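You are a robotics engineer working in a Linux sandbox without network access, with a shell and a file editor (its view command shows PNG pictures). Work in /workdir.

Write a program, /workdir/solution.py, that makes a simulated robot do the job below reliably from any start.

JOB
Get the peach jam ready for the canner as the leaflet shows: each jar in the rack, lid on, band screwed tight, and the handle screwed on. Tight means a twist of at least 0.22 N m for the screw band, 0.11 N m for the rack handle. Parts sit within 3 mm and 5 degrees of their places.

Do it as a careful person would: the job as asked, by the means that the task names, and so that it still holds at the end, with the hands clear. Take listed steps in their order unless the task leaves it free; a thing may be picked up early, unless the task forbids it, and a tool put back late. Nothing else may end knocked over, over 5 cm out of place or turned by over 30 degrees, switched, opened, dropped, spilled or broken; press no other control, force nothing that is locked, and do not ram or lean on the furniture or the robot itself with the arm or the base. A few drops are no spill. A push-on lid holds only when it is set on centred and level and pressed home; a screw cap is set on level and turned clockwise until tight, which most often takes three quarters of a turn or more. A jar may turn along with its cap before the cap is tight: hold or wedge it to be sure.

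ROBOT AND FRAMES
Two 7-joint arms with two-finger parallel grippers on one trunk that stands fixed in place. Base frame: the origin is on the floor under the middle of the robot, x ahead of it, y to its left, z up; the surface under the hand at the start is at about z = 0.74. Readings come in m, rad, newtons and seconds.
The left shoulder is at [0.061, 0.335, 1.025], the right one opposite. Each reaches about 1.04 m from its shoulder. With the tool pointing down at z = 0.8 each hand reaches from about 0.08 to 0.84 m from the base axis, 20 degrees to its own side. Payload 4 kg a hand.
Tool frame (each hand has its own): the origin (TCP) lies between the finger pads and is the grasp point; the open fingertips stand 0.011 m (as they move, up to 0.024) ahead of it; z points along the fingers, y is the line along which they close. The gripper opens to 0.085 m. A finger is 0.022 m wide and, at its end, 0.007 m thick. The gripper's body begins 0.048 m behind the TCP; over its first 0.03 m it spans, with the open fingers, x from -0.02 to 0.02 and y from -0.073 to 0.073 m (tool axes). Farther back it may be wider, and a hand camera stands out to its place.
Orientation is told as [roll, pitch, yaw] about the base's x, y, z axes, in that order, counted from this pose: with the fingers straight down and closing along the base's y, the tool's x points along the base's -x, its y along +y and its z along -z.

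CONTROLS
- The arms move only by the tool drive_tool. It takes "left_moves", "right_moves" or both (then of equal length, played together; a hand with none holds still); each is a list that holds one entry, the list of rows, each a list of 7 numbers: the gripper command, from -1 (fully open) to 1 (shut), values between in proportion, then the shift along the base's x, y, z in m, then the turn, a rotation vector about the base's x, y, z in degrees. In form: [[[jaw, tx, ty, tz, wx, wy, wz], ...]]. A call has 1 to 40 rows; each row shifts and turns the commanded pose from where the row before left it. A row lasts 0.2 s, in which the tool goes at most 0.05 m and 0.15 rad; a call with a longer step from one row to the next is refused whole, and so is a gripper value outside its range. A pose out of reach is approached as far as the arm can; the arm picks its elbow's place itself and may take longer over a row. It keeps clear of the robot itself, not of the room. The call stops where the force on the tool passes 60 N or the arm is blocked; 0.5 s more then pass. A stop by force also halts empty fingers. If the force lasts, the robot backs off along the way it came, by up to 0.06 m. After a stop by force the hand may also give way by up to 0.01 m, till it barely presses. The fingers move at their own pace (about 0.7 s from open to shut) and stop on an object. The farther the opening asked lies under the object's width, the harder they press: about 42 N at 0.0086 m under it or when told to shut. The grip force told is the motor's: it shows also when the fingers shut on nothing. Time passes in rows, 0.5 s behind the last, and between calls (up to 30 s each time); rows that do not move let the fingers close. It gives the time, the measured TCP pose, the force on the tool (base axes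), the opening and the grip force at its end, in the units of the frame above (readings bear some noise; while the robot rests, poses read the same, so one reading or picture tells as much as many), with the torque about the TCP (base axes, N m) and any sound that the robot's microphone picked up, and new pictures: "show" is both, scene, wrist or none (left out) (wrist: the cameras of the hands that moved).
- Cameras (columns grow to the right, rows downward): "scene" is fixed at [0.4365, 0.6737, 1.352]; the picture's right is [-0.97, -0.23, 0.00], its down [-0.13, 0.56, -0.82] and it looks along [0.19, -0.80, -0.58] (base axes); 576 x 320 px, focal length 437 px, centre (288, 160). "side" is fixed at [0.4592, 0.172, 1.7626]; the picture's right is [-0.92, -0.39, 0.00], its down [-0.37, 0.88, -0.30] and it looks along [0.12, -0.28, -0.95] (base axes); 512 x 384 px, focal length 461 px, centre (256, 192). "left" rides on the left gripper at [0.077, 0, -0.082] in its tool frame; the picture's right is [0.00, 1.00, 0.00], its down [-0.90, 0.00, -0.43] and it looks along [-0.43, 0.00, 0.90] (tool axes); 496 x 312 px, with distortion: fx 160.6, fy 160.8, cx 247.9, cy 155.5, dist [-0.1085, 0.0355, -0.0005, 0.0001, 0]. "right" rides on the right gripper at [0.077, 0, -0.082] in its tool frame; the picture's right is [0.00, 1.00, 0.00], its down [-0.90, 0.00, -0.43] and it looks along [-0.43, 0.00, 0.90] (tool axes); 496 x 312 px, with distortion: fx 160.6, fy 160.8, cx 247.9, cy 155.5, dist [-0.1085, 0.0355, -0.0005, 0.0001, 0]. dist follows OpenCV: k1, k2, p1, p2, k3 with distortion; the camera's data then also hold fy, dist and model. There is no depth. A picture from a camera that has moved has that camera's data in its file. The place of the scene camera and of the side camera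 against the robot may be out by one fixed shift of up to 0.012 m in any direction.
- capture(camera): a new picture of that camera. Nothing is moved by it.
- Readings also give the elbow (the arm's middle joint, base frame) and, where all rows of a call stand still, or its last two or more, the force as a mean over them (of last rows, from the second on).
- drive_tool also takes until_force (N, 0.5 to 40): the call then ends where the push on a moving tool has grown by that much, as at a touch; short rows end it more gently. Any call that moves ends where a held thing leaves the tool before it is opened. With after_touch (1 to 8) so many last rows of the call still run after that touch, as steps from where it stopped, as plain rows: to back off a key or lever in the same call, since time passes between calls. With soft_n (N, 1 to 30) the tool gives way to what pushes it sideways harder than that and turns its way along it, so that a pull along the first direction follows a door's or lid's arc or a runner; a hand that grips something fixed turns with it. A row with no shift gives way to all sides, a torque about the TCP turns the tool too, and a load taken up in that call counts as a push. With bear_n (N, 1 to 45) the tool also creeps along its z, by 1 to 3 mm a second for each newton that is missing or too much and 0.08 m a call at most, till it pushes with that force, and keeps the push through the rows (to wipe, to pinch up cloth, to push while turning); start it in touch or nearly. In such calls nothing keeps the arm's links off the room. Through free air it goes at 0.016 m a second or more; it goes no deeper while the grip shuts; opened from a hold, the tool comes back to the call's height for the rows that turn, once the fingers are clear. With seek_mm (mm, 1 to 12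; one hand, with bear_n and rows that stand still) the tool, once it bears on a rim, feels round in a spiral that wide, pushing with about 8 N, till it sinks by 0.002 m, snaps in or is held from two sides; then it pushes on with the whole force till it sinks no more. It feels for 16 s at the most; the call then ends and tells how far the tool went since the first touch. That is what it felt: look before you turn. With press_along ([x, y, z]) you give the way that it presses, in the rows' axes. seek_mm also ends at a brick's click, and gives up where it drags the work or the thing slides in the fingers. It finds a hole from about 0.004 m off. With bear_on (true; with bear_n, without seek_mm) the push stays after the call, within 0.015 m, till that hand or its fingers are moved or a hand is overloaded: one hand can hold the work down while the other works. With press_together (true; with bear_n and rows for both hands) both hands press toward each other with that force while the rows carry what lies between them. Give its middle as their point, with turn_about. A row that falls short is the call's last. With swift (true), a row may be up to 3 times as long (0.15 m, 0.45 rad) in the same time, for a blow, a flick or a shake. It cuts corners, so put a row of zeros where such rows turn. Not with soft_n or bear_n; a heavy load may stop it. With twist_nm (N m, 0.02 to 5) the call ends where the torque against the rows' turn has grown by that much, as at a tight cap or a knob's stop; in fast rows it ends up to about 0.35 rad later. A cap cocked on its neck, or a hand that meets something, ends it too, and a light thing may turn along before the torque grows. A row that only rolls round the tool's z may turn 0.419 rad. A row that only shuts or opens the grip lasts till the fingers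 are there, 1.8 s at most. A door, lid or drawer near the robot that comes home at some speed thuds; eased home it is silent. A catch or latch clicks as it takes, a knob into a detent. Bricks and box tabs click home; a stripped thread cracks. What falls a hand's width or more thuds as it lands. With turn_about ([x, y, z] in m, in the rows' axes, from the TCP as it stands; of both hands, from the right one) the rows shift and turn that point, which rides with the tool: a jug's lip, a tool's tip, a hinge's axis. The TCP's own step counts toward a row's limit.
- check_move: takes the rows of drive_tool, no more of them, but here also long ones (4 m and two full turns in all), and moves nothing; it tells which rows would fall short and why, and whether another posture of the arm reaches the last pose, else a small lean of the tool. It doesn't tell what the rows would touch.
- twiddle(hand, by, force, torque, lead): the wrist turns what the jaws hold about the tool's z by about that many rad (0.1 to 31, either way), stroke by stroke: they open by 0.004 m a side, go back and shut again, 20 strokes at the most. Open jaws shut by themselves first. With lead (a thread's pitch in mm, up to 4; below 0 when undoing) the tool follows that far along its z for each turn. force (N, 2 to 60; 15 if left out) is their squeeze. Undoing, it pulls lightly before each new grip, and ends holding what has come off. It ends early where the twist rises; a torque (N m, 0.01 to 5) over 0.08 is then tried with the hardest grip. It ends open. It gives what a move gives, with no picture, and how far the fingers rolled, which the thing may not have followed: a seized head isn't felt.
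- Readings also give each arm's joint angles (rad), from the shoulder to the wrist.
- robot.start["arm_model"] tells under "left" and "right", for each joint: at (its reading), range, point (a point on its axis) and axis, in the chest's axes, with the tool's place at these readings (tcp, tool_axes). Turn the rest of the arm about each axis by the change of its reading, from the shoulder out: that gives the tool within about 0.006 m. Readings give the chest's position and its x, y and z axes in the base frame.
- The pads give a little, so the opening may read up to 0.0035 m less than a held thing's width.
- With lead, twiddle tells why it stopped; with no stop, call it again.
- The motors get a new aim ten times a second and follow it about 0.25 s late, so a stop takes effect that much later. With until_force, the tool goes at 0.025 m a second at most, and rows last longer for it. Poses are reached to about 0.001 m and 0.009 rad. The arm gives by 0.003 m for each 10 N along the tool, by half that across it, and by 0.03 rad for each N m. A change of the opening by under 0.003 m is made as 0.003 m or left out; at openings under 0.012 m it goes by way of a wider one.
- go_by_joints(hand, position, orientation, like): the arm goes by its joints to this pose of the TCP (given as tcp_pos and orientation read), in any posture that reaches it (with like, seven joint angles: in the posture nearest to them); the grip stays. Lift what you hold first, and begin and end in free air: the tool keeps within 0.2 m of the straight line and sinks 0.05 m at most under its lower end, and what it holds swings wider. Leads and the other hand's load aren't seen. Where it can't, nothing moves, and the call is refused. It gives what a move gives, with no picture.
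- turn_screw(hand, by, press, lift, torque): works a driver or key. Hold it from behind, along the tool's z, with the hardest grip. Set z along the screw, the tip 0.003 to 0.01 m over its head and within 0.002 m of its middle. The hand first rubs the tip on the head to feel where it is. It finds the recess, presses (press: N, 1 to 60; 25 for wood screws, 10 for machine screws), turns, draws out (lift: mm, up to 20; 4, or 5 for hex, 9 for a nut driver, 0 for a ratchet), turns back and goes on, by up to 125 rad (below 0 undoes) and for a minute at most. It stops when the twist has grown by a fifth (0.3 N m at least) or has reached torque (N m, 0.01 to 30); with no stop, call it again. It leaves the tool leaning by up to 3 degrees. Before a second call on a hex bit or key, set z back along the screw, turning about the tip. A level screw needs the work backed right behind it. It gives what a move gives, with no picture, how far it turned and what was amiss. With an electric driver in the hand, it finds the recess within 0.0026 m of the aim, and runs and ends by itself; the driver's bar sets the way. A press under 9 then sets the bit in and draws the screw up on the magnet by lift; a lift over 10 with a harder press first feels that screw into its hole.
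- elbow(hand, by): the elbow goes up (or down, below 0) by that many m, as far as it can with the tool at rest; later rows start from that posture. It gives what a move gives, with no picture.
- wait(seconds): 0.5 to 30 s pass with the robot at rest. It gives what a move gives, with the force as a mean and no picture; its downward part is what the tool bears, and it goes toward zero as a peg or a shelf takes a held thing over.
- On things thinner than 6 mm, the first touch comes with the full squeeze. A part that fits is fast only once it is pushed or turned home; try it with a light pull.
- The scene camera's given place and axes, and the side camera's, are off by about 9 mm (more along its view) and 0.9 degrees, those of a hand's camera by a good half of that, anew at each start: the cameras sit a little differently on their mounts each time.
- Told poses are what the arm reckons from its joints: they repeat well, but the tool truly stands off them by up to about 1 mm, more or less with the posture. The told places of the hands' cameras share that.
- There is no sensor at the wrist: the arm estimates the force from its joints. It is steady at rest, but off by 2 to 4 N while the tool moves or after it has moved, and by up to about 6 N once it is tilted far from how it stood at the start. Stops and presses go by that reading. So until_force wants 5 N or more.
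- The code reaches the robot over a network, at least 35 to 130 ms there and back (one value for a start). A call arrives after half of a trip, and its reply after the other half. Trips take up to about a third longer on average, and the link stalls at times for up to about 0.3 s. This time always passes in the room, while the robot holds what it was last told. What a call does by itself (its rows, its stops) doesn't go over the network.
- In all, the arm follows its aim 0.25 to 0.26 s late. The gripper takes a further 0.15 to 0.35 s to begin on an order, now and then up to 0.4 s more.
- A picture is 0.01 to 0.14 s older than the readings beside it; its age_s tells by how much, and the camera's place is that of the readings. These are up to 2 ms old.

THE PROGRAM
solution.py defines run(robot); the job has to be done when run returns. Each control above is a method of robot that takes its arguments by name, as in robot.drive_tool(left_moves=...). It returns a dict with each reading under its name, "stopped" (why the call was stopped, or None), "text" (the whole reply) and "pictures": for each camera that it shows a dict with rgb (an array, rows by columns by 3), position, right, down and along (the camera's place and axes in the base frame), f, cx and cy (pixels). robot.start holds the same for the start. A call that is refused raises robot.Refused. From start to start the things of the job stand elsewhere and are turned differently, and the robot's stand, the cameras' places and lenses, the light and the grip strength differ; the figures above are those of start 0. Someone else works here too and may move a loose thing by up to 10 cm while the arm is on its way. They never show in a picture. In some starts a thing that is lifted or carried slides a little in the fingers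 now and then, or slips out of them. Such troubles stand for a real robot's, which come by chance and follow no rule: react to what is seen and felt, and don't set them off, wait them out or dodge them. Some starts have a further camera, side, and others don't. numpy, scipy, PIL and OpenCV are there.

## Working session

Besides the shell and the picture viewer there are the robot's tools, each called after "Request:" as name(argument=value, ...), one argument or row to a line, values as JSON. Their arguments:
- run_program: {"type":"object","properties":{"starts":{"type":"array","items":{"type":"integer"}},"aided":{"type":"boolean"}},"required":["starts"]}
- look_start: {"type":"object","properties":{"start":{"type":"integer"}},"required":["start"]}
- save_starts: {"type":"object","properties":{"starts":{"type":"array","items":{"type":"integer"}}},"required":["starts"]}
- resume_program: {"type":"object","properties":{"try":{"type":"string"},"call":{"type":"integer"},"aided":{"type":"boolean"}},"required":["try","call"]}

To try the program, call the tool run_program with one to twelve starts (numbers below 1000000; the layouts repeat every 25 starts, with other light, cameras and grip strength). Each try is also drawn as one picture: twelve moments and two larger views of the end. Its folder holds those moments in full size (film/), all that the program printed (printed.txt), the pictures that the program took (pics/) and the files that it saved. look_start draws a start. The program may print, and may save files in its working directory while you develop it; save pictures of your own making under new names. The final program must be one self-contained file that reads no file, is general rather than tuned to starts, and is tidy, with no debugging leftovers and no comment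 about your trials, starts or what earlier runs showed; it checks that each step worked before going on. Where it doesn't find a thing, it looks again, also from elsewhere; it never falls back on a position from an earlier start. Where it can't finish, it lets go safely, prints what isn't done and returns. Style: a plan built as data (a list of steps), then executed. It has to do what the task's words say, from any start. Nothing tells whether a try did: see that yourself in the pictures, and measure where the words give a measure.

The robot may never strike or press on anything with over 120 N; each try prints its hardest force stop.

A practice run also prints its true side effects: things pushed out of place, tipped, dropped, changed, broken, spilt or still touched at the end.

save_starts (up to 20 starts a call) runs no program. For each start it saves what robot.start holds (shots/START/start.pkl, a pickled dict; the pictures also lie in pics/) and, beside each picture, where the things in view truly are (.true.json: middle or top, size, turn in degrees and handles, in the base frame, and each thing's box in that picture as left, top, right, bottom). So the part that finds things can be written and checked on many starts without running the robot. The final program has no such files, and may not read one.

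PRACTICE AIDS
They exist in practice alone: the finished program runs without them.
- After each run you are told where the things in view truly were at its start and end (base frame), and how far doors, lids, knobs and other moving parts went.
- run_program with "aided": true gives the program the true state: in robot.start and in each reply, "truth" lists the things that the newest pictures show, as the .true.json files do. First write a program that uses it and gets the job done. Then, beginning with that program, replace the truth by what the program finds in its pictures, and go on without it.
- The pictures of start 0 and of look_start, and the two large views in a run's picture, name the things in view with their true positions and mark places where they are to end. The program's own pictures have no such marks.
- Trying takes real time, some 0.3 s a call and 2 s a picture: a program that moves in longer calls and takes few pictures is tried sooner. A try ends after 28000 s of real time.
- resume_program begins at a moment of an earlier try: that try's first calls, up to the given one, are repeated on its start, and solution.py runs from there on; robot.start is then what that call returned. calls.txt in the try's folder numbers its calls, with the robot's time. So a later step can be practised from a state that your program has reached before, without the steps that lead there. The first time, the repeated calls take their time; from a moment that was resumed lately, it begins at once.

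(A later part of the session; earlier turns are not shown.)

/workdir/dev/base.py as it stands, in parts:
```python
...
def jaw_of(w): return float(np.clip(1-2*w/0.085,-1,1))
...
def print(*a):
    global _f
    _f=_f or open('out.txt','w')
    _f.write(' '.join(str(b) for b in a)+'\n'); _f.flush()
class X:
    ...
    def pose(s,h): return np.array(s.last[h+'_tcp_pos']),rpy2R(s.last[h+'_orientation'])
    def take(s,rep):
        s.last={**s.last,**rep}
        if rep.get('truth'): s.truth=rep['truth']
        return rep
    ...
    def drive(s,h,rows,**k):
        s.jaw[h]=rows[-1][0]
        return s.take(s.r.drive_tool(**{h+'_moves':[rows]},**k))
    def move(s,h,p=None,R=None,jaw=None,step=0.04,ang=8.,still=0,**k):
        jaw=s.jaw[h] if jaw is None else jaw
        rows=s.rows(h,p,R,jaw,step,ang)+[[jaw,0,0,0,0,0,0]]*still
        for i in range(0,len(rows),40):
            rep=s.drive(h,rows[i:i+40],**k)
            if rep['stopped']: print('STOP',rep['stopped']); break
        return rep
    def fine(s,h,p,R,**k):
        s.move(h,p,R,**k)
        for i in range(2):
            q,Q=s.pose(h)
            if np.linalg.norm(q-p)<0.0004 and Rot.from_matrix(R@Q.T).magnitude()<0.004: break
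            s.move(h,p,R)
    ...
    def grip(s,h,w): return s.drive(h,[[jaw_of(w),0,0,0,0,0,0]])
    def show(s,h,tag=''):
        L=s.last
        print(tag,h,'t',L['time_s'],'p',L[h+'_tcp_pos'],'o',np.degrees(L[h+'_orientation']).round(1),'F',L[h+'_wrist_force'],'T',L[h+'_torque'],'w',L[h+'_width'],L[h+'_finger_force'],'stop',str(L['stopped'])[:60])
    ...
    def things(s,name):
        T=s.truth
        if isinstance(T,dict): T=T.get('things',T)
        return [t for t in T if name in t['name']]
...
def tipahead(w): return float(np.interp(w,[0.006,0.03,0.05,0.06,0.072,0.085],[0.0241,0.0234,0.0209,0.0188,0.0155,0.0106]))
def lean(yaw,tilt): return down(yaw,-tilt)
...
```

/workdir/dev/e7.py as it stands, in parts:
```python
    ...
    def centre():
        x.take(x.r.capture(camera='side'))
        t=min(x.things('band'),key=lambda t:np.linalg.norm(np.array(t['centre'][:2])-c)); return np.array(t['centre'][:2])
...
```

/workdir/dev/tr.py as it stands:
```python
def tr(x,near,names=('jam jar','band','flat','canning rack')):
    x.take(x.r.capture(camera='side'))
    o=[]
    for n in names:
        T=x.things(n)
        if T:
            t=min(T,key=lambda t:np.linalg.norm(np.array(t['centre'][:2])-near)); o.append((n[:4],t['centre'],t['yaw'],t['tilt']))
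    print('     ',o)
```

View /workdir/v/a.png

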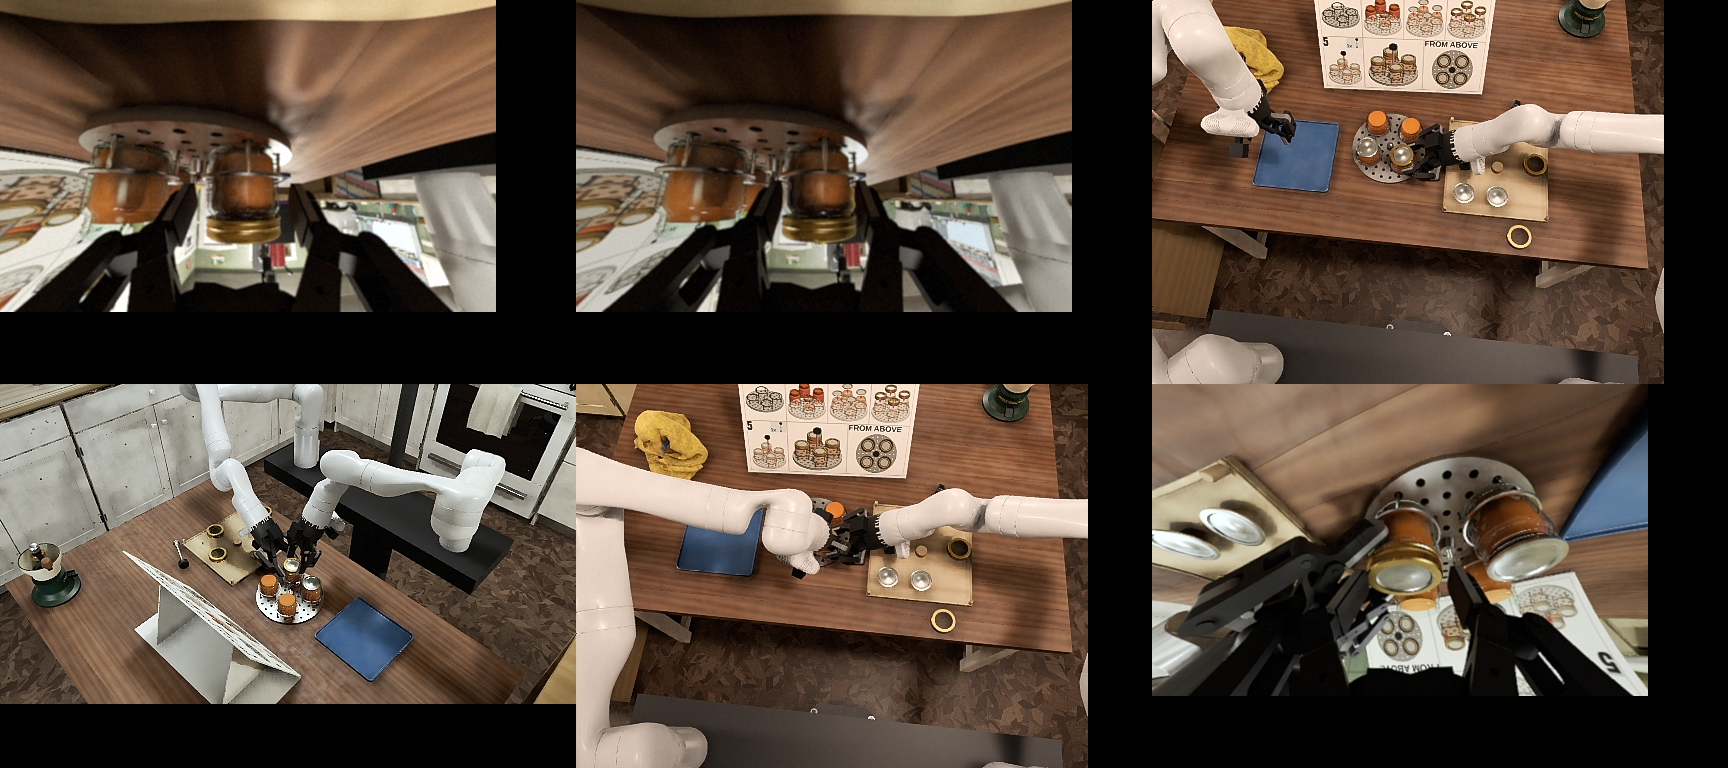

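```bash
cd /workdir/dev; cat > e9.py <<'E'
def run(robot):
    x=X(robot); x.jaw['left']=jaw_of(0.068); x.jaw['right']=1
    c=np.array([0.5487,0.0825]); H,T='right','left'
    b=25
    def at(y): R=lean(y,b); return np.r_[c,0.806]-R@np.array([0,0,tipahead(0.057)]),R
    p,R=x.pose(T); x.move(T,p+[0,0.0,0.04],R)
    for w,sg,n in((0.053,1,8),(0.053,-1,12),(0.051,-1,7),(0.0,-1,8),(0.0,-1,8)):
        p,R=at(-60 if sg<0 else -85)
        x.move(T,p+[0,0,0.03],R,jaw=jaw_of(0.068)); x.fine(T,p,R); x.show(T,'at')
        x.grip(T,w); x.show(T,'grip')
        for i in range(n):
            p,R=x.pose(T)
            rep=x.drive(T,[[x.jaw[T],0,0,0,0,0,1.5*sg]]*2+[[x.jaw[T],0,0,0,0,0,0]]*2,turn_about=(np.r_[c,0.807]-p).tolist())
            x.take(x.r.capture(camera='left'))
            g=lambda n:min(x.things(n),key=lambda t:np.linalg.norm(np.array(t['centre'][:2])-c))
            F=np.array(rep[T+'_wrist_force']);d=np.array(rep[T+'_tcp_pos'])-np.r_[c,0.807]
            print('  yaw %.1f Tz %.2f (axis %.2f) holder %.2f F %s rel %d jar %d'%(np.degrees(rep[T+'_orientation'][2]),rep[T+'_torque'][2],rep[T+'_torque'][2]+np.cross(d,F)[2],rep[H+'_torque'][2],F,(g('band')['yaw']-g('jam jar')['yaw'])%360,g('jam jar')['yaw']),[l for l in rep['text'].split('\n') if 'sound' in l or 'crack' in l or 'hear' in l],rep['stopped'] or '')
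        x.grip(T,0.068); p,R=x.pose(T); x.move(T,p+[0,0.0,0.03],R)
E
cat base.py tr.py e9.py > ../solution.py
```

```text
(no output)
```

Request:
resume_program(
  try="runs/011_start3",
  call=270,
  aided=true,
)

```text
start 3: the program ran to its end; ended at 394 s after 122 calls; force stops 0; side effects: cr jar3 is still touched; picture: runs/012_start3/film.png
truly, at the start (base frame, m): small canning rack middle [0.593, 0.116, 0.757], turned -97.0 degrees; little peach jam jar middle [0.6, 0.395, 0.775], turned -90.0 degrees; flat canning lid middle [0.487, -0.072, 0.763], turned -90.0 degrees; little peach jam jar middle [0.6, 0.305, 0.775], turned -90.0 degrees; flat canning lid middle [0.487, -0.15, 0.763], turned -90.0 degrees; little peach jam jar middle [0.51, 0.395, 0.775], turned -90.0 degrees; flat canning lid middle [0.565, -0.072, 0.763], turned -90.0 degrees; little peach jam jar middle [0.51, 0.305, 0.775], turned -90.0 degrees; flat canning lid middle [0.565, -0.15, 0.763], turned -90.0 degrees; screw band middle [0.397, -0.208, 0.747], turned 10.0 degrees; screw band middle [0.581, -0.242, 0.755], turned -101.0 degrees; screw band middle [0.643, -0.072, 0.755], turned -90.0 degrees; screw band middle [0.643, -0.15, 0.755], turned -90.0 degrees; rack handle middle [0.723, -0.236, 0.753], turned -30.0 degrees; blue enamel jar tray middle [0.555, 0.35, 0.745], turned -90.0 degrees; lid drying board middle [0.565, -0.15, 0.753], turned -90.0 degrees
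truly, at the end (base frame, m): small canning rack middle [0.596, 0.118, 0.757], turned -99.0 degrees; little peach jam jar middle [0.632, 0.07, 0.78], turned 171.0 degrees; flat canning lid middle [0.487, -0.072, 0.763], turned -90.0 degrees; little peach jam jar middle [0.644, 0.154, 0.78], turned -99.0 degrees; flat canning lid middle [0.486, -0.151, 0.763], turned -90.0 degrees; little peach jam jar middle [0.56, 0.166, 0.78], turned 171.0 degrees; flat canning lid middle [0.56, 0.166, 0.811], turned -117.0 degrees; little peach jam jar middle [0.548, 0.083, 0.78], turned 180.0 degrees; flat canning lid middle [0.549, 0.083, 0.811], turned 158.0 degrees; screw band middle [0.397, -0.208, 0.747], turned 10.0 degrees; screw band middle [0.581, -0.242, 0.755], turned -101.0 degrees; screw band middle [0.548, 0.083, 0.807], turned -8.0 degrees; screw band middle [0.643, -0.15, 0.755], turned -90.0 degrees; rack handle middle [0.723, -0.236, 0.753], turned -30.0 degrees; lid drying board middle [0.565, -0.15, 0.753], turned -90.0 degrees; blue enamel jar tray middle [0.555, 0.35, 0.745], turned -90.0 degrees
```

```bash
cd /workdir/runs; d=$(ls -d * | tail -1); echo $d; cut -c1-200 $d/out.txt; tail -1 $d/calls.txt
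```

```text
012_start3
at left t 293.2 p [0.5469, 0.0899, 0.8537] o [ -0.4 -24.4 -72.5] F [0.8, 1.1, -0.4] T [0.01, 0.3, -0.01] w 0.0679 0.1 stop None
grip left t 294.4 p [0.5469, 0.0899, 0.8537] o [ -0.4 -24.4 -72.5] F [0.7, 1.0, -0.5] T [0.01, 0.3, 0.0] w 0.0533 0.1 stop None
  yaw -69.3 Tz -0.08 (axis -0.08) holder -0.51 F [ 0.5  0.1 -1.3] rel 183 jar 180 [] 
  yaw -66.6 Tz 0.13 (axis 0.13) holder -0.52 F [ 0.6 -0.3 -0.4] rel 183 jar 180 [] 
  yaw -63.4 Tz -0.17 (axis -0.18) holder -0.50 F [0.4 1.  0. ] rel 183 jar 180 [] 
  yaw -60.4 Tz -0.18 (axis -0.19) holder -0.51 F [0.7 0.3 0.4] rel 183 jar 180 [] 
  yaw -57.3 Tz -0.24 (axis -0.26) holder -0.51 F [ 1.5  1.2 -0.9] rel 183 jar 180 [] 
  yaw -54.1 Tz -0.09 (axis -0.09) holder -0.51 F [ 0.4  0.2 -0.1] rel 183 jar 180 [] 
  yaw -51.4 Tz -0.30 (axis -0.30) holder -0.53 F [ 0.2 -0.4 -0.6] rel 183 jar 180 [] 
  yaw -48.3 Tz -0.30 (axis -0.31) holder -0.51 F [0.9 0.  0.2] rel 183 jar 180 [] 
at left t 312.6 p [0.5441, 0.0904, 0.8234] o [  0.1 -25.3 -59.9] F [0.9, 0.5, 2.2] T [0.26, 0.37, -0.14] w 0.0679 1.1 stop None
grip left t 313.8 p [0.5441, 0.0906, 0.8245] o [  0.1 -25.4 -60. ] F [0.4, 0.9, 1.5] T [0.27, 0.08, -0.14] w 0.0569 20.9 stop None
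  yaw -62.1 Tz 0.17 (axis 0.16) holder -0.61 F [ 1.2 -0.3  2.3] rel 182 jar 179 [] 
  yaw -65.2 Tz 0.28 (axis 0.27) holder -0.60 F [1.4 0.7 1.6] rel 181 jar 179 [] 
  yaw -68.3 Tz 0.21 (axis 0.18) holder -0.60 F [2.7 1.  2.3] rel 181 jar 179 [] 
  yaw -71.7 Tz 0.28 (axis 0.27) holder -0.57 F [0.7 1.7 3.1] rel 181 jar 179 [] 
  yaw -72.2 Tz 0.46 (axis 0.44) holder -0.51 F [1.5 1.2 3.5] rel 181 jar 179 [] 
  yaw -72.3 Tz 0.41 (axis 0.39) holder -0.50 F [1.8 1.7 3.1] rel 181 jar 179 [] 
  yaw -72.3 Tz 0.15 (axis 0.12) holder -0.45 F [3.1 1.5 3.1] rel 180 jar 180 [] 
  yaw -72.4 Tz 0.10 (axis 0.07) holder -0.40 F [ 3.6 -0.5  4.3] rel 180 jar 180 [] 
  yaw -72.5 Tz 0.09 (axis 0.07) holder -0.37 F [ 2.7 -1.4  4.7] rel 180 jar 180 [] 
  yaw -72.7 Tz 0.08 (axis 0.05) holder -0.35 F [ 3.5 -2.7  5.9] rel 180 jar 180 [] 
  yaw -72.7 Tz 0.08 (axis 0.05) holder -0.34 F [ 3.6 -3.   6. ] rel 180 jar 180 [] 
  yaw -72.9 Tz -0.16 (axis -0.18) holder -0.27 F [ 3.5 -5.1  6.9] rel 180 jar 180 [] 
at left t 338.8 p [0.5446, 0.0899, 0.8237] o [  0.  -25.2 -59.8] F [-0.3, 0.6, 1.3] T [0.16, 0.02, -0.08] w 0.0679 0.0 stop None
grip left t 340.7 p [0.5449, 0.0895, 0.8249] o [  0.  -25.3 -60. ] F [0.1, 2.6, 3.5] T [-0.24, 0.08, -0.04] w 0.0571 25.3 stop None
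  yaw -61.7 Tz 0.50 (axis 0.50) holder -0.94 F [-0.7  0.9  2.8] rel 179 jar 179 [] 
  yaw -64.9 Tz 0.41 (axis 0.41) holder -0.94 F [0.1 0.7 3.5] rel 179 jar 179 [] 
  yaw -67.9 Tz 0.40 (axis 0.40) holder -0.89 F [ 0.5 -0.3  1.9] rel 179 jar 179 [] 
  yaw -71.4 Tz 0.32 (axis 0.30) holder -0.88 F [1.8 0.6 2.6] rel 178 jar 179 [] 
  yaw -72.0 Tz 0.39 (axis 0.38) holder -0.82 F [ 0.9 -0.1  2.5] rel 178 jar 179 [] 
  yaw -72.1 Tz 0.18 (axis 0.17) holder -0.79 F [ 2.2 -2.   4.4] rel 178 jar 179 [] 
  yaw -72.2 Tz 0.17 (axis 0.16) holder -0.76 F [ 1.8 -3.1  4.3] rel 178 jar 179 [] 
at left t 357.6 p [0.5452, 0.0899, 0.8238] o [ -0.5 -25.  -59.7] F [-0.1, -0.4, -0.1] T [0.06, 0.05, -0.06] w 0.0679 0.1 stop None
grip left t 359.5 p [0.5454, 0.0895, 0.8246] o [ -0.4 -25.  -59.8] F [-1.5, 0.8, 1.4] T [0.08, -0.04, -0.07] w 0.0569 41.8 stop None
  yaw -61.8 Tz 0.63 (axis 0.63) holder -1.19 F [-0.3 -0.9  1.7] rel 178 jar 178 [] 
  yaw -64.1 Tz 0.68 (axis 0.68) holder -1.37 F [ 0.2 -0.7  3.2] rel 176 jar 178 [] 
  yaw -67.5 Tz 0.98 (axis 0.98) holder -1.35 F [ 0.7 -0.2  2.8] rel 175 jar 178 [] 
  yaw -70.9 Tz 0.64 (axis 0.65) holder -1.25 F [-0.7  0.   3. ] rel 175 jar 178 [] 
  yaw -71.1 Tz 0.58 (axis 0.59) holder -1.20 F [-0.6 -1.1  4.2] rel 175 jar 178 [] 
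  yaw -71.1 Tz 0.46 (axis 0.46) holder -1.10 F [ 1.  -2.5  3.8] rel 174 jar 179 [] 
  yaw -71.3 Tz 0.46 (axis 0.47) holder -1.09 F [ 0.4 -4.   5.3] rel 174 jar 179 [] 
  yaw -71.2 Tz 0.46 (axis 0.46) holder -0.96 F [ 0.4 -3.4  5.8] rel 174 jar 179 [] 
at left t 377.8 p [0.5442, 0.0901, 0.8236] o [  0.3 -25.  -59.7] F [0.8, 0.6, 1.5] T [0.21, 0.16, -0.03] w 0.0679 0.5 stop None
grip left t 379.5 p [0.5449, 0.0903, 0.8247] o [  0.3 -25.1 -60. ] F [-0.2, 1.5, 4.1] T [0.0, 0.07, -0.31] w 0.0569 41.7 stop None
  yaw -61.5 Tz 0.63 (axis 0.61) holder -1.15 F [1.4 1.1 3.4] rel 174 jar 179 [] 
  yaw -64.3 Tz 0.82 (axis 0.80) holder -1.30 F [1.7 0.9 2.1] rel 174 jar 178 [] 
  yaw -67.3 Tz 1.09 (axis 1.08) holder -1.43 F [1. 1. 2.] rel 174 jar 178 [] 
  yaw -70.4 Tz 0.73 (axis 0.71) holder -1.38 F [2.1 0.9 2.6] rel 173 jar 178 [] 
  yaw -71.1 Tz 0.67 (axis 0.65) holder -1.17 F [1.8 1.5 2.1] rel 173 jar 178 [] 
  yaw -71.5 Tz 0.81 (axis 0.78) holder -1.13 F [3.3 0.5 4.6] rel 172 jar 179 [] 
  yaw -71.6 Tz 0.78 (axis 0.76) holder -1.11 F [ 3.  -0.5  4.5] rel 172 jar 179 [] 
  yaw -71.7 Tz 0.56 (axis 0.55) holder -1.13 F [ 1.7 -1.2  6. ] rel 172 jar 179 [] 
392 394.4 s drive_tool
```

```bash
mkdir -p /workdir/src; cd /workdir/src; cat > 10_geometry.py <<'E'
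"""Get four jars of jam ready for the canner: jars into the rack, lids on, bands tight, handle on.

Lengths are in metres and angles in degrees, in the robot's base frame.
"""
from dataclasses import dataclass
from functools import lru_cache
from itertools import product

import cv2
import numpy as np
from scipy.optimize import least_squares, minimize
from scipy.spatial.transform import Rotation

UP = np.array([0.0, 0.0, 1.0])


class Trouble(Exception):
    """A step did not work out as it should."""


# ---------------------------------------------------------------------------
# Geometry
# ---------------------------------------------------------------------------

def unit(vector):
    return vector / np.linalg.norm(vector, axis=-1, keepdims=True)


def heading(angle):
    """The level unit vector that points at this angle from the base's x."""
    return np.array([np.cos(np.radians(angle)), np.sin(np.radians(angle)), 0.0])


def bearing(vector):
    return float(np.degrees(np.arctan2(vector[1], vector[0])))


def wrapped(angle, period=360.0):
    return (angle + period / 2) % period - period / 2


def apart(a, b):
    """The distance of two points as seen from above."""
    return float(np.hypot(a[0] - b[0], a[1] - b[1]))


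def at_height(point, z):
    return np.array([point[0], point[1], z])


def angle_between(a, b):
    return float(np.degrees(np.arccos(np.clip(unit(a) @ unit(b), -1.0, 1.0))))


def spin(angle):
    """The turn about the vertical, as a matrix."""
    return Rotation.from_euler("z", angle, degrees=True).as_matrix()


FINGERS_DOWN = np.diag([-1.0, 1.0, -1.0])


@lru_cache(maxsize=20000)
def tool_axes(yaw, tilt=0.0, roll=0.0):
    """The tool's axes: leaning toward its camera by tilt, sideways by roll, then turned by yaw."""
    return Rotation.from_euler("ZXY", [yaw, roll, -tilt], degrees=True).as_matrix() @ FINGERS_DOWN


@dataclass
class Pose:
    """A pose of the tool. The yaw is not wrapped, so it also tells how far the wrist is wound."""
    point: np.ndarray
    yaw: float
    tilt: float = 0.0
    roll: float = 0.0

    @classmethod
    def putting(cls, local, place, yaw, tilt=0.0, roll=0.0):
        """The pose that brings a point, given in the tool's frame, to a place."""
        return cls(place - tool_axes(yaw, tilt, roll) @ np.asarray(local), yaw, tilt, roll)

    @property
    def angles(self):
        return np.array([self.yaw, self.tilt, self.roll])

    @property
    def axes(self):
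        return tool_axes(self.yaw, self.tilt, self.roll)

    def to_base(self, local):
        return self.point + np.asarray(local) @ self.axes.T

    def shifted(self, shift):
        return Pose(self.point + shift, self.yaw, self.tilt, self.roll)

    def raised_to(self, z):
        return self.shifted(UP * max(z - self.point[2], 0.0))

    def backed(self, distance):
        return self.shifted(-distance * self.axes[:, 2])

    def turned(self, angle, centre):
        """This pose after a turn about the vertical through centre."""
        return Pose(centre + spin(angle) @ (self.point - centre), self.yaw + angle, self.tilt, self.roll)

    def wound(self, turns):
        return Pose(self.point, self.yaw + 360.0 * turns, self.tilt, self.roll)


@dataclass
class Box:
    centre: np.ndarray
    half: np.ndarray
    axes: np.ndarray

    @property
    def extent(self):
        return float(np.linalg.norm(self.half))

    def gap(self, points):
        """The signed distance of the nearest of the points."""
        over = np.abs((points - self.centre) @ self.axes) - self.half
        return float((np.linalg.norm(np.maximum(over, 0.0), axis=1) + np.minimum(over.max(axis=1), 0.0)).min())


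@dataclass
class Cylinder:
    centre: np.ndarray
    radius: float
    half: float
    axis: np.ndarray

    @classmethod
    def standing(cls, place, radius, foot, top):
        return cls(at_height(place, (foot + top) / 2), radius, (top - foot) / 2, UP)

    @property
    def extent(self):
        return float(np.hypot(self.radius, self.half))

    def gap(self, points):
        """The signed distance of the nearest of the points."""
        offset = points - self.centre
        along = offset @ self.axis
        out = np.sqrt(np.maximum((offset ** 2).sum(axis=1) - along ** 2, 0.0)) - self.radius
        up = np.abs(along) - self.half
        return float((np.hypot(np.maximum(out, 0.0), np.maximum(up, 0.0))
                      + np.minimum(np.maximum(out, up), 0.0)).min())


# ---------------------------------------------------------------------------
# The hand's shape
# ---------------------------------------------------------------------------

MAX_OPENING = 0.085
FINGER_HALF_WIDTH = 0.011
WRIST_BEHIND = 0.31
ARM_LENGTH = 0.722
CAMERA_PLACE = np.array([0.077, 0.0, -0.0815])
CAMERA_AXES = np.array([[0.0, 1.0, 0.0], [-0.9027, 0.0, -0.4303], [-0.4303, 0.0, 0.9027]]).T


def tips_ahead(opening):
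    """How far the fingertips stand ahead of the TCP at this opening."""
    return float(np.interp(opening, [0.006, 0.03, 0.05, 0.06, 0.072, 0.085],
                           [0.0241, 0.0234, 0.0209, 0.0188, 0.0155, 0.0106]))


def hand_spans(opening):
    """The hand as boxes in the tool's frame, each as its (x, y, z) ranges."""
    h, tip = opening / 2, tips_ahead(opening)
    finger = [((-0.011, 0.011), (h, h + 0.008), (tip - 0.038, tip)),
              ((-0.014, 0.014), (h, h + 0.018), (tip - 0.052, tip - 0.034)),
              ((-0.014, 0.014), (h + 0.012, h + 0.032), (tip - 0.068, tip - 0.043)),
              ((-0.014, 0.014), (0.03, max(h + 0.032, 0.068)), (-0.09, tip - 0.068)),
              ((-0.0195, 0.0195), (h * 0.6, h + 0.014), (tip - 0.06, tip - 0.039))]
    mirrored = [(x, (-y[1], -y[0]), z) for x, y, z in finger]
    body = [((-0.02, 0.02), (-0.04, 0.04), (-0.09, -0.046)),
            ((-0.058, -0.03), (-0.02, 0.02), (-0.112, -0.072)),
            ((0.03, 0.08), (-0.008, 0.008), (-0.125, -0.09)),
            ((0.068, 0.1), (-0.014, 0.014), (-0.112, -0.072)),
            ((0.03, 0.08), (-0.046, 0.046), (-0.165, -0.122))]
    return np.array(finger + mirrored + body)


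WRIST = Cylinder(np.array([0.0, 0.0, -0.22]), 0.042, 0.135, UP)


@lru_cache(maxsize=64)
def hand_points(opening):
    """Points on the hand's surface, in the tool's frame."""
    clouds = []
    for span in hand_spans(opening):
        pitch = 0.006 if span[2, 1] > 0 else 0.012
        ticks = [np.linspace(lo, hi, int(np.ceil((hi - lo) / pitch)) + 1) for lo, hi in span]
        grid = np.stack(np.meshgrid(*ticks), axis=-1).reshape(-1, 3)
        clouds.append(grid[((grid == span[:, 0]) | (grid == span[:, 1])).any(axis=1)])
    clouds.append([WRIST.centre + WRIST.radius * heading(a) + UP * z
                   for a in range(0, 360, 30) for z in np.linspace(-WRIST.half, WRIST.half, 12)])
    return np.vstack(clouds)


def hand_solids(pose, opening):
    boxes = [Box(pose.to_base(span.mean(axis=1)), np.ptp(span, axis=1) / 2, pose.axes)
             for span in hand_spans(opening)]
    return boxes + [Cylinder(pose.to_base(WRIST.centre), WRIST.radius, WRIST.half, pose.axes[:, 2])]


def clearance(pose, opening, solids, enough=0.02):
    """The room between the hand at this pose and the solids, counted up to enough."""
    points = pose.to_base(hand_points(round(opening, 3)))
    room = enough
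    for solid in solids:
        near = points[((points - solid.centre) ** 2).sum(axis=1) < (solid.extent + max(room, 0.0)) ** 2]
        if len(near):
            room = min(room, solid.gap(near))
    return room
E
cd ../dev; cat > g1.py <<'E'
exec(open('../src/10_geometry.py').read())
import json,time
H=Pose(np.array([0.5489,0.0603,0.7944]),90,50)
S=hand_solids(H,0.0552)
print(len(hand_points(0.069)))
print(clearance(Pose(np.array([0.5416,0.0852,0.8268]),-20,22),0.069,S),clearance(Pose(np.array([0.5441,0.0904,0.8234]),-60,25),0.068,S),clearance(Pose(np.array([0.5441,0.0906,0.8245]),-60,25),0.057,S))
SH={'left':np.array([0.061,0.335,1.025]),'right':np.array([0.061,-0.335,1.025])}
def slack(h,p): return ARM_LENGTH-np.linalg.norm(p.backed(WRIST_BEHIND).point-SH[h])
def plan(rack,yaw,k,board):
    J=[rack+0.0594*heading(yaw+45+90*i) for i in range(4)]
    c=J[k]; sol=[Cylinder.standing(j,0.0285,0.749,0.816) for i,j in enumerate(J) if i!=k]+[Cylinder.standing(j,0.0325,0.749,0.773) for i,j in enumerate(J) if i!=k]
    sol+=[Box(at_height(board,0.753),np.array([.125,.125,.013]),np.eye(3)),Box(np.array([.7,0,.7]),np.array([1,1,.05]),np.eye(3))]
    out=[]
    for Hh,Tt in(('left','right'),('right','left')):
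        for az in range(0,360,6):
            for ht in(44,48,52,56):
                hp=Pose.putting([-0.011,0,tips_ahead(0.056)],at_height(c,0.7905)+0.001*heading(az),az+180,ht)
                if min(slack(Hh,hp),slack(Hh,hp.backed(0.05)))<0: continue
                if heading(az)[1]*(1 if Hh=='left' else -1)<0.3: continue
                ch=clearance(hp,0.066,sol)
                if ch<0.003: continue
                hs=hand_solids(hp,0.056)
                for d in range(-30,31,10):
                    for tt in(15,22,30,36,42):
                        tp=[Pose.putting([0,0,tips_ahead(0.057)],at_height(c,0.807),az+d+e,tt) for e in(-8,8)]
                        if min(slack(Tt,p) for p in tp)<0: continue
                        ct=min(clearance(p,0.065,sol+hs) for p in tp)
                        out.append((round(min(ch,ct)*1000,1),Hh,az,ht,d,tt,round(ch*1000,1)))
    return max(out) if out else None
for s in(10,11,2,6,0,17,15,5,18):
    T=json.load(open(f'../shots/{s}/pics/000_side.true.json'))['things']+json.load(open(f'../shots/{s}/pics/000_left.true.json'))['things']
    r=[t for t in T if 'canning rack' in t['name']][0];b=[t for t in T if 'board' in t['name']][0]
    for sh in(0,0.04):
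        t=time.time()
        print(s,r['centre'][:2],sh,[plan(np.array(r['centre'])-[sh,0,0],wrapped(r['yaw'],90),k,b['centre']) for k in range(4)],flush=True)
E
time python3 g1.py
```

```text
1322
-0.007770748867176788 -0.0020634607497733706 0.00028050200338036995
10 [0.704, 0.167] 0 [(-0.5, 'left', 90, 52, -30, 36, 9.5), (9.7, 'left', 90, 44, 0, 42, 9.7), (9.8, 'right', 270, 44, 0, 42, 13.3), (3.3, 'right', 270, 48, 10, 42, 3.3)]
10 [0.704, 0.167] 0.04 [(7.2, 'left', 90, 52, -10, 42, 9.5), (10.4, 'left', 96, 48, 0, 36, 15.0), (9.8, 'right', 270, 44, 0, 42, 13.3), (9.8, 'right', 276, 44, 0, 42, 13.3)]
11 [0.716, 0.145] 0 [(2.2, 'left', 90, 52, -20, 42, 7.9), (9.9, 'left', 84, 48, 0, 42, 9.9), (9.8, 'right', 264, 44, 0, 42, 13.3), (3.6, 'right', 270, 44, 10, 42, 13.3)]
11 [0.716, 0.145] 0.04 [(7.2, 'left', 90, 52, -10, 42, 7.9), (10.4, 'left', 96, 48, 0, 36, 16.7), (9.8, 'right', 264, 44, 0, 42, 13.3), (9.8, 'right', 264, 44, 0, 42, 10.5)]
2 [0.723, 0.071] 0 [(2.2, 'left', 96, 52, -20, 42, 5.4), (10.4, 'left', 96, 48, 0, 36, 15.9), (9.8, 'right', 270, 44, 0, 42, 11.2), (3.6, 'right', 270, 44, 10, 42, 12.7)]
2 [0.723, 0.071] 0.04 [(10.4, 'left', 84, 48, 0, 36, 15.4), (10.4, 'left', 102, 48, 0, 36, 17.8), (9.8, 'right', 270, 44, 0, 42, 11.2), (9.8, 'right', 270, 44, 0, 42, 12.7)]
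6 [0.719, 0.029] 0 [(7.2, 'left', 90, 52, -10, 42, 9.5), (10.4, 'left', 102, 48, 0, 36, 16.4), (9.8, 'right', 270, 44, 0, 42, 13.3), (3.6, 'right', 270, 44, 10, 42, 9.7)]
6 [0.719, 0.029] 0.04 [(10.4, 'left', 90, 48, 0, 36, 15.0), (10.4, 'left', 102, 48, 0, 36, 16.4), (9.8, 'right', 270, 44, 0, 42, 13.3), (9.8, 'right', 276, 44, 0, 42, 13.3)]
0 [0.716, -0.019] 0 [(7.2, 'left', 90, 52, -10, 42, 9.5), (10.4, 'left', 102, 48, 0, 36, 17.1), (9.8, 'right', 270, 44, 0, 42, 12.7), (3.6, 'right', 270, 44, 10, 42, 11.2)]
0 [0.716, -0.019] 0.04 [(10.4, 'left', 90, 48, 0, 36, 12.9), (10.4, 'left', 102, 48, 0, 36, 17.1), (9.8, 'right', 270, 44, 0, 42, 12.7), (9.8, 'right', 270, 44, 0, 42, 11.2)]
17 [0.706, -0.042] 0 [(10.4, 'left', 90, 48, 0, 36, 17.4), (10.4, 'left', 114, 48, 0, 36, 17.4), (9.8, 'right', 282, 44, 0, 42, 11.9), None]
17 [0.706, -0.042] 0.04 [(10.4, 'left', 96, 48, 0, 36, 15.6), (10.4, 'left', 114, 48, 0, 36, 17.4), (9.8, 'right', 282, 44, 0, 42, 11.9), (9.8, 'right', 282, 44, 0, 42, 11.9)]
15 [0.703, -0.049] 0 [(10.4, 'left', 84, 48, 0, 36, 16.1), (10.4, 'left', 102, 48, 0, 36, 16.7), (9.8, 'right', 270, 44, 0, 42, 13.3), (3.6, 'right', 276, 44, 10, 42, 13.3)]
15 [0.703, -0.049] 0.04 [(10.4, 'left', 90, 48, 0, 36, 13.9), (10.4, 'left', 102, 48, 0, 36, 16.7), (9.8, 'right', 270, 44, 0, 42, 13.3), (9.8, 'right', 270, 44, 0, 42, 10.5)]
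5 [0.599, -0.017] 0 [(10.4, 'left', 90, 48, 0, 36, 10.8), (10.4, 'left', 102, 48, 0, 36, 17.8), (9.8, 'right', 270, 44, 0, 42, 11.2), (9.8, 'right', 270, 44, 0, 42, 12.7)]
5 [0.599, -0.017] 0.04 [(10.4, 'left', 90, 48, 0, 36, 10.8), (10.4, 'left', 102, 48, 0, 36, 17.8), (9.8, 'right', 270, 44, 0, 42, 11.2), (9.8, 'right', 270, 44, 0, 42, 12.7)]
18 [0.707, 0.141] 0 [(-0.5, 'left', 96, 52, -30, 36, 9.5), (7.2, 'left', 108, 52, -10, 42, 9.5), (9.8, 'right', 282, 44, 0, 42, 12.7), None]
18 [0.707, 0.141] 0.04 [(6.2, 'left', 90, 52, -10, 36, 9.5), (10.4, 'left', 102, 48, 0, 36, 10.8), (9.8, 'right', 282, 44, 0, 42, 12.7), (5.0, 'right', 276, 44, 0, 42, 5.0)]
real	1m1.557s
user	1m1.085s
sys	0m0.157s
```

```bash
cd /workdir; ls; ls src dev runs; cat src/10_geometry.py
```

```text
dev
mont.py
pics
runs
shots
solution.py
src
start0
v
dev:
a1.py
a2.py
a3.py
a3b.py
a4.py
a5.py
a6.py
base.py
corr3L.npy
corr3left.npy
corr3right.npy
corrT3left.npy
corrT3right.npy
e1.py
e2.py
e3.py
e4.py
e5.py
e6.py
e7.py
e8.py
e9.py
g1.py
tr.py
vis.py

runs:
003_start1
004_start3
005_start3
006_start3
007_start3
008_start3
009_start3
010_start3
011_start3
012_start3

src:
10_geometry.py
"""Get four jars of jam ready for the canner: jars into the rack, lids on, bands tight, handle on.

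Lengths are in metres and angles in degrees, in the robot's base frame.
"""
from dataclasses import dataclass
from functools import lru_cache
from itertools import product

import cv2
import numpy as np
from scipy.optimize import least_squares, minimize
from scipy.spatial.transform import Rotation

UP = np.array([0.0, 0.0, 1.0])


class Trouble(Exception):
    """A step did not work out as it should."""


# ---------------------------------------------------------------------------
# Geometry
# ---------------------------------------------------------------------------

def unit(vector):
    return vector / np.linalg.norm(vector, axis=-1, keepdims=True)


def heading(angle):
    """The level unit vector that points at this angle from the base's x."""
    return np.array([np.cos(np.radians(angle)), np.sin(np.radians(angle)), 0.0])


def bearing(vector):
    return float(np.degrees(np.arctan2(vector[1], vector[0])))


def wrapped(angle, period=360.0):
    return (angle + period / 2) % period - period / 2


def apart(a, b):
    """The distance of two points as seen from above."""
    return float(np.hypot(a[0] - b[0], a[1] - b[1]))


def at_height(point, z):
    return np.array([point[0], point[1], z])


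def angle_between(a, b):
    return float(np.degrees(np.arccos(np.clip(unit(a) @ unit(b), -1.0, 1.0))))


def spin(angle):
    """The turn about the vertical, as a matrix."""
    return Rotation.from_euler("z", angle, degrees=True).as_matrix()


FINGERS_DOWN = np.diag([-1.0, 1.0, -1.0])


@lru_cache(maxsize=20000)
def tool_axes(yaw, tilt=0.0, roll=0.0):
    """The tool's axes: leaning toward its camera by tilt, sideways by roll, then turned by yaw."""
    return Rotation.from_euler("ZXY", [yaw, roll, -tilt], degrees=True).as_matrix() @ FINGERS_DOWN


@dataclass
class Pose:
    """A pose of the tool. The yaw is not wrapped, so it also tells how far the wrist is wound."""
    point: np.ndarray
    yaw: float
    tilt: float = 0.0
    roll: float = 0.0

    @classmethod
    def putting(cls, local, place, yaw, tilt=0.0, roll=0.0):
        """The pose that brings a point, given in the tool's frame, to a place."""
        return cls(place - tool_axes(yaw, tilt, roll) @ np.asarray(local), yaw, tilt, roll)

    @property
    def angles(self):
        return np.array([self.yaw, self.tilt, self.roll])

    @property
    def axes(self):
        return tool_axes(self.yaw, self.tilt, self.roll)

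    def to_base(self, local):
        return self.point + np.asarray(local) @ self.axes.T

    def shifted(self, shift):
        return Pose(self.point + shift, self.yaw, self.tilt, self.roll)

    def raised_to(self, z):
        return self.shifted(UP * max(z - self.point[2], 0.0))

    def backed(self, distance):
        return self.shifted(-distance * self.axes[:, 2])

    def turned(self, angle, centre):
        """This pose after a turn about the vertical through centre."""
        return Pose(centre + spin(angle) @ (self.point - centre), self.yaw + angle, self.tilt, self.roll)

    def wound(self, turns):
        return Pose(self.point, self.yaw + 360.0 * turns, self.tilt, self.roll)


@dataclass
class Box:
    centre: np.ndarray
    half: np.ndarray
    axes: np.ndarray

    @property
    def extent(self):
        return float(np.linalg.norm(self.half))

    def gap(self, points):
        """The signed distance of the nearest of the points."""
        over = np.abs((points - self.centre) @ self.axes) - self.half
        return float((np.linalg.norm(np.maximum(over, 0.0), axis=1) + np.minimum(over.max(axis=1), 0.0)).min())


@dataclass
class Cylinder:
    centre: np.ndarray
    radius: float
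    half: float
    axis: np.ndarray

    @classmethod
    def standing(cls, place, radius, foot, top):
        return cls(at_height(place, (foot + top) / 2), radius, (top - foot) / 2, UP)

    @property
    def extent(self):
        return float(np.hypot(self.radius, self.half))

    def gap(self, points):
        """The signed distance of the nearest of the points."""
        offset = points - self.centre
        along = offset @ self.axis
        out = np.sqrt(np.maximum((offset ** 2).sum(axis=1) - along ** 2, 0.0)) - self.radius
        up = np.abs(along) - self.half
        return float((np.hypot(np.maximum(out, 0.0), np.maximum(up, 0.0))
                      + np.minimum(np.maximum(out, up), 0.0)).min())


# ---------------------------------------------------------------------------
# The hand's shape
# ---------------------------------------------------------------------------

MAX_OPENING = 0.085
FINGER_HALF_WIDTH = 0.011
WRIST_BEHIND = 0.31
ARM_LENGTH = 0.722
CAMERA_PLACE = np.array([0.077, 0.0, -0.0815])
CAMERA_AXES = np.array([[0.0, 1.0, 0.0], [-0.9027, 0.0, -0.4303], [-0.4303, 0.0, 0.9027]]).T


def tips_ahead(opening):
    """How far the fingertips stand ahead of the TCP at this opening."""
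    return float(np.interp(opening, [0.006, 0.03, 0.05, 0.06, 0.072, 0.085],
                           [0.0241, 0.0234, 0.0209, 0.0188, 0.0155, 0.0106]))


def hand_spans(opening):
    """The hand as boxes in the tool's frame, each as its (x, y, z) ranges."""
    h, tip = opening / 2, tips_ahead(opening)
    finger = [((-0.011, 0.011), (h, h + 0.008), (tip - 0.038, tip)),
              ((-0.014, 0.014), (h, h + 0.018), (tip - 0.052, tip - 0.034)),
              ((-0.014, 0.014), (h + 0.012, h + 0.032), (tip - 0.068, tip - 0.043)),
              ((-0.014, 0.014), (0.03, max(h + 0.032, 0.068)), (-0.09, tip - 0.068)),
              ((-0.0195, 0.0195), (h * 0.6, h + 0.014), (tip - 0.06, tip - 0.039))]
    mirrored = [(x, (-y[1], -y[0]), z) for x, y, z in finger]
    body = [((-0.02, 0.02), (-0.04, 0.04), (-0.09, -0.046)),
            ((-0.058, -0.03), (-0.02, 0.02), (-0.112, -0.072)),
            ((0.03, 0.08), (-0.008, 0.008), (-0.125, -0.09)),
            ((0.068, 0.1), (-0.014, 0.014), (-0.112, -0.072)),
            ((0.03, 0.08), (-0.046, 0.046), (-0.165, -0.122))]
    return np.array(finger + mirrored + body)


WRIST = Cylinder(np.array([0.0, 0.0, -0.22]), 0.042, 0.135, UP)


@lru_cache(maxsize=64)
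def hand_points(opening):
    """Points on the hand's surface, in the tool's frame."""
    clouds = []
    for span in hand_spans(opening):
        pitch = 0.006 if span[2, 1] > 0 else 0.012
        ticks = [np.linspace(lo, hi, int(np.ceil((hi - lo) / pitch)) + 1) for lo, hi in span]
        grid = np.stack(np.meshgrid(*ticks), axis=-1).reshape(-1, 3)
        clouds.append(grid[((grid == span[:, 0]) | (grid == span[:, 1])).any(axis=1)])
    clouds.append([WRIST.centre + WRIST.radius * heading(a) + UP * z
                   for a in range(0, 360, 30) for z in np.linspace(-WRIST.half, WRIST.half, 12)])
    return np.vstack(clouds)


def hand_solids(pose, opening):
    boxes = [Box(pose.to_base(span.mean(axis=1)), np.ptp(span, axis=1) / 2, pose.axes)
             for span in hand_spans(opening)]
    return boxes + [Cylinder(pose.to_base(WRIST.centre), WRIST.radius, WRIST.half, pose.axes[:, 2])]


def clearance(pose, opening, solids, enough=0.02):
    """The room between the hand at this pose and the solids, counted up to enough."""
    points = pose.to_base(hand_points(round(opening, 3)))
    room = enough
    for solid in solids:
        near = points[((points - solid.centre) ** 2).sum(axis=1) < (solid.extent + max(room, 0.0)) ** 2]
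        if len(near):
            room = min(room, solid.gap(near))
    return room
```

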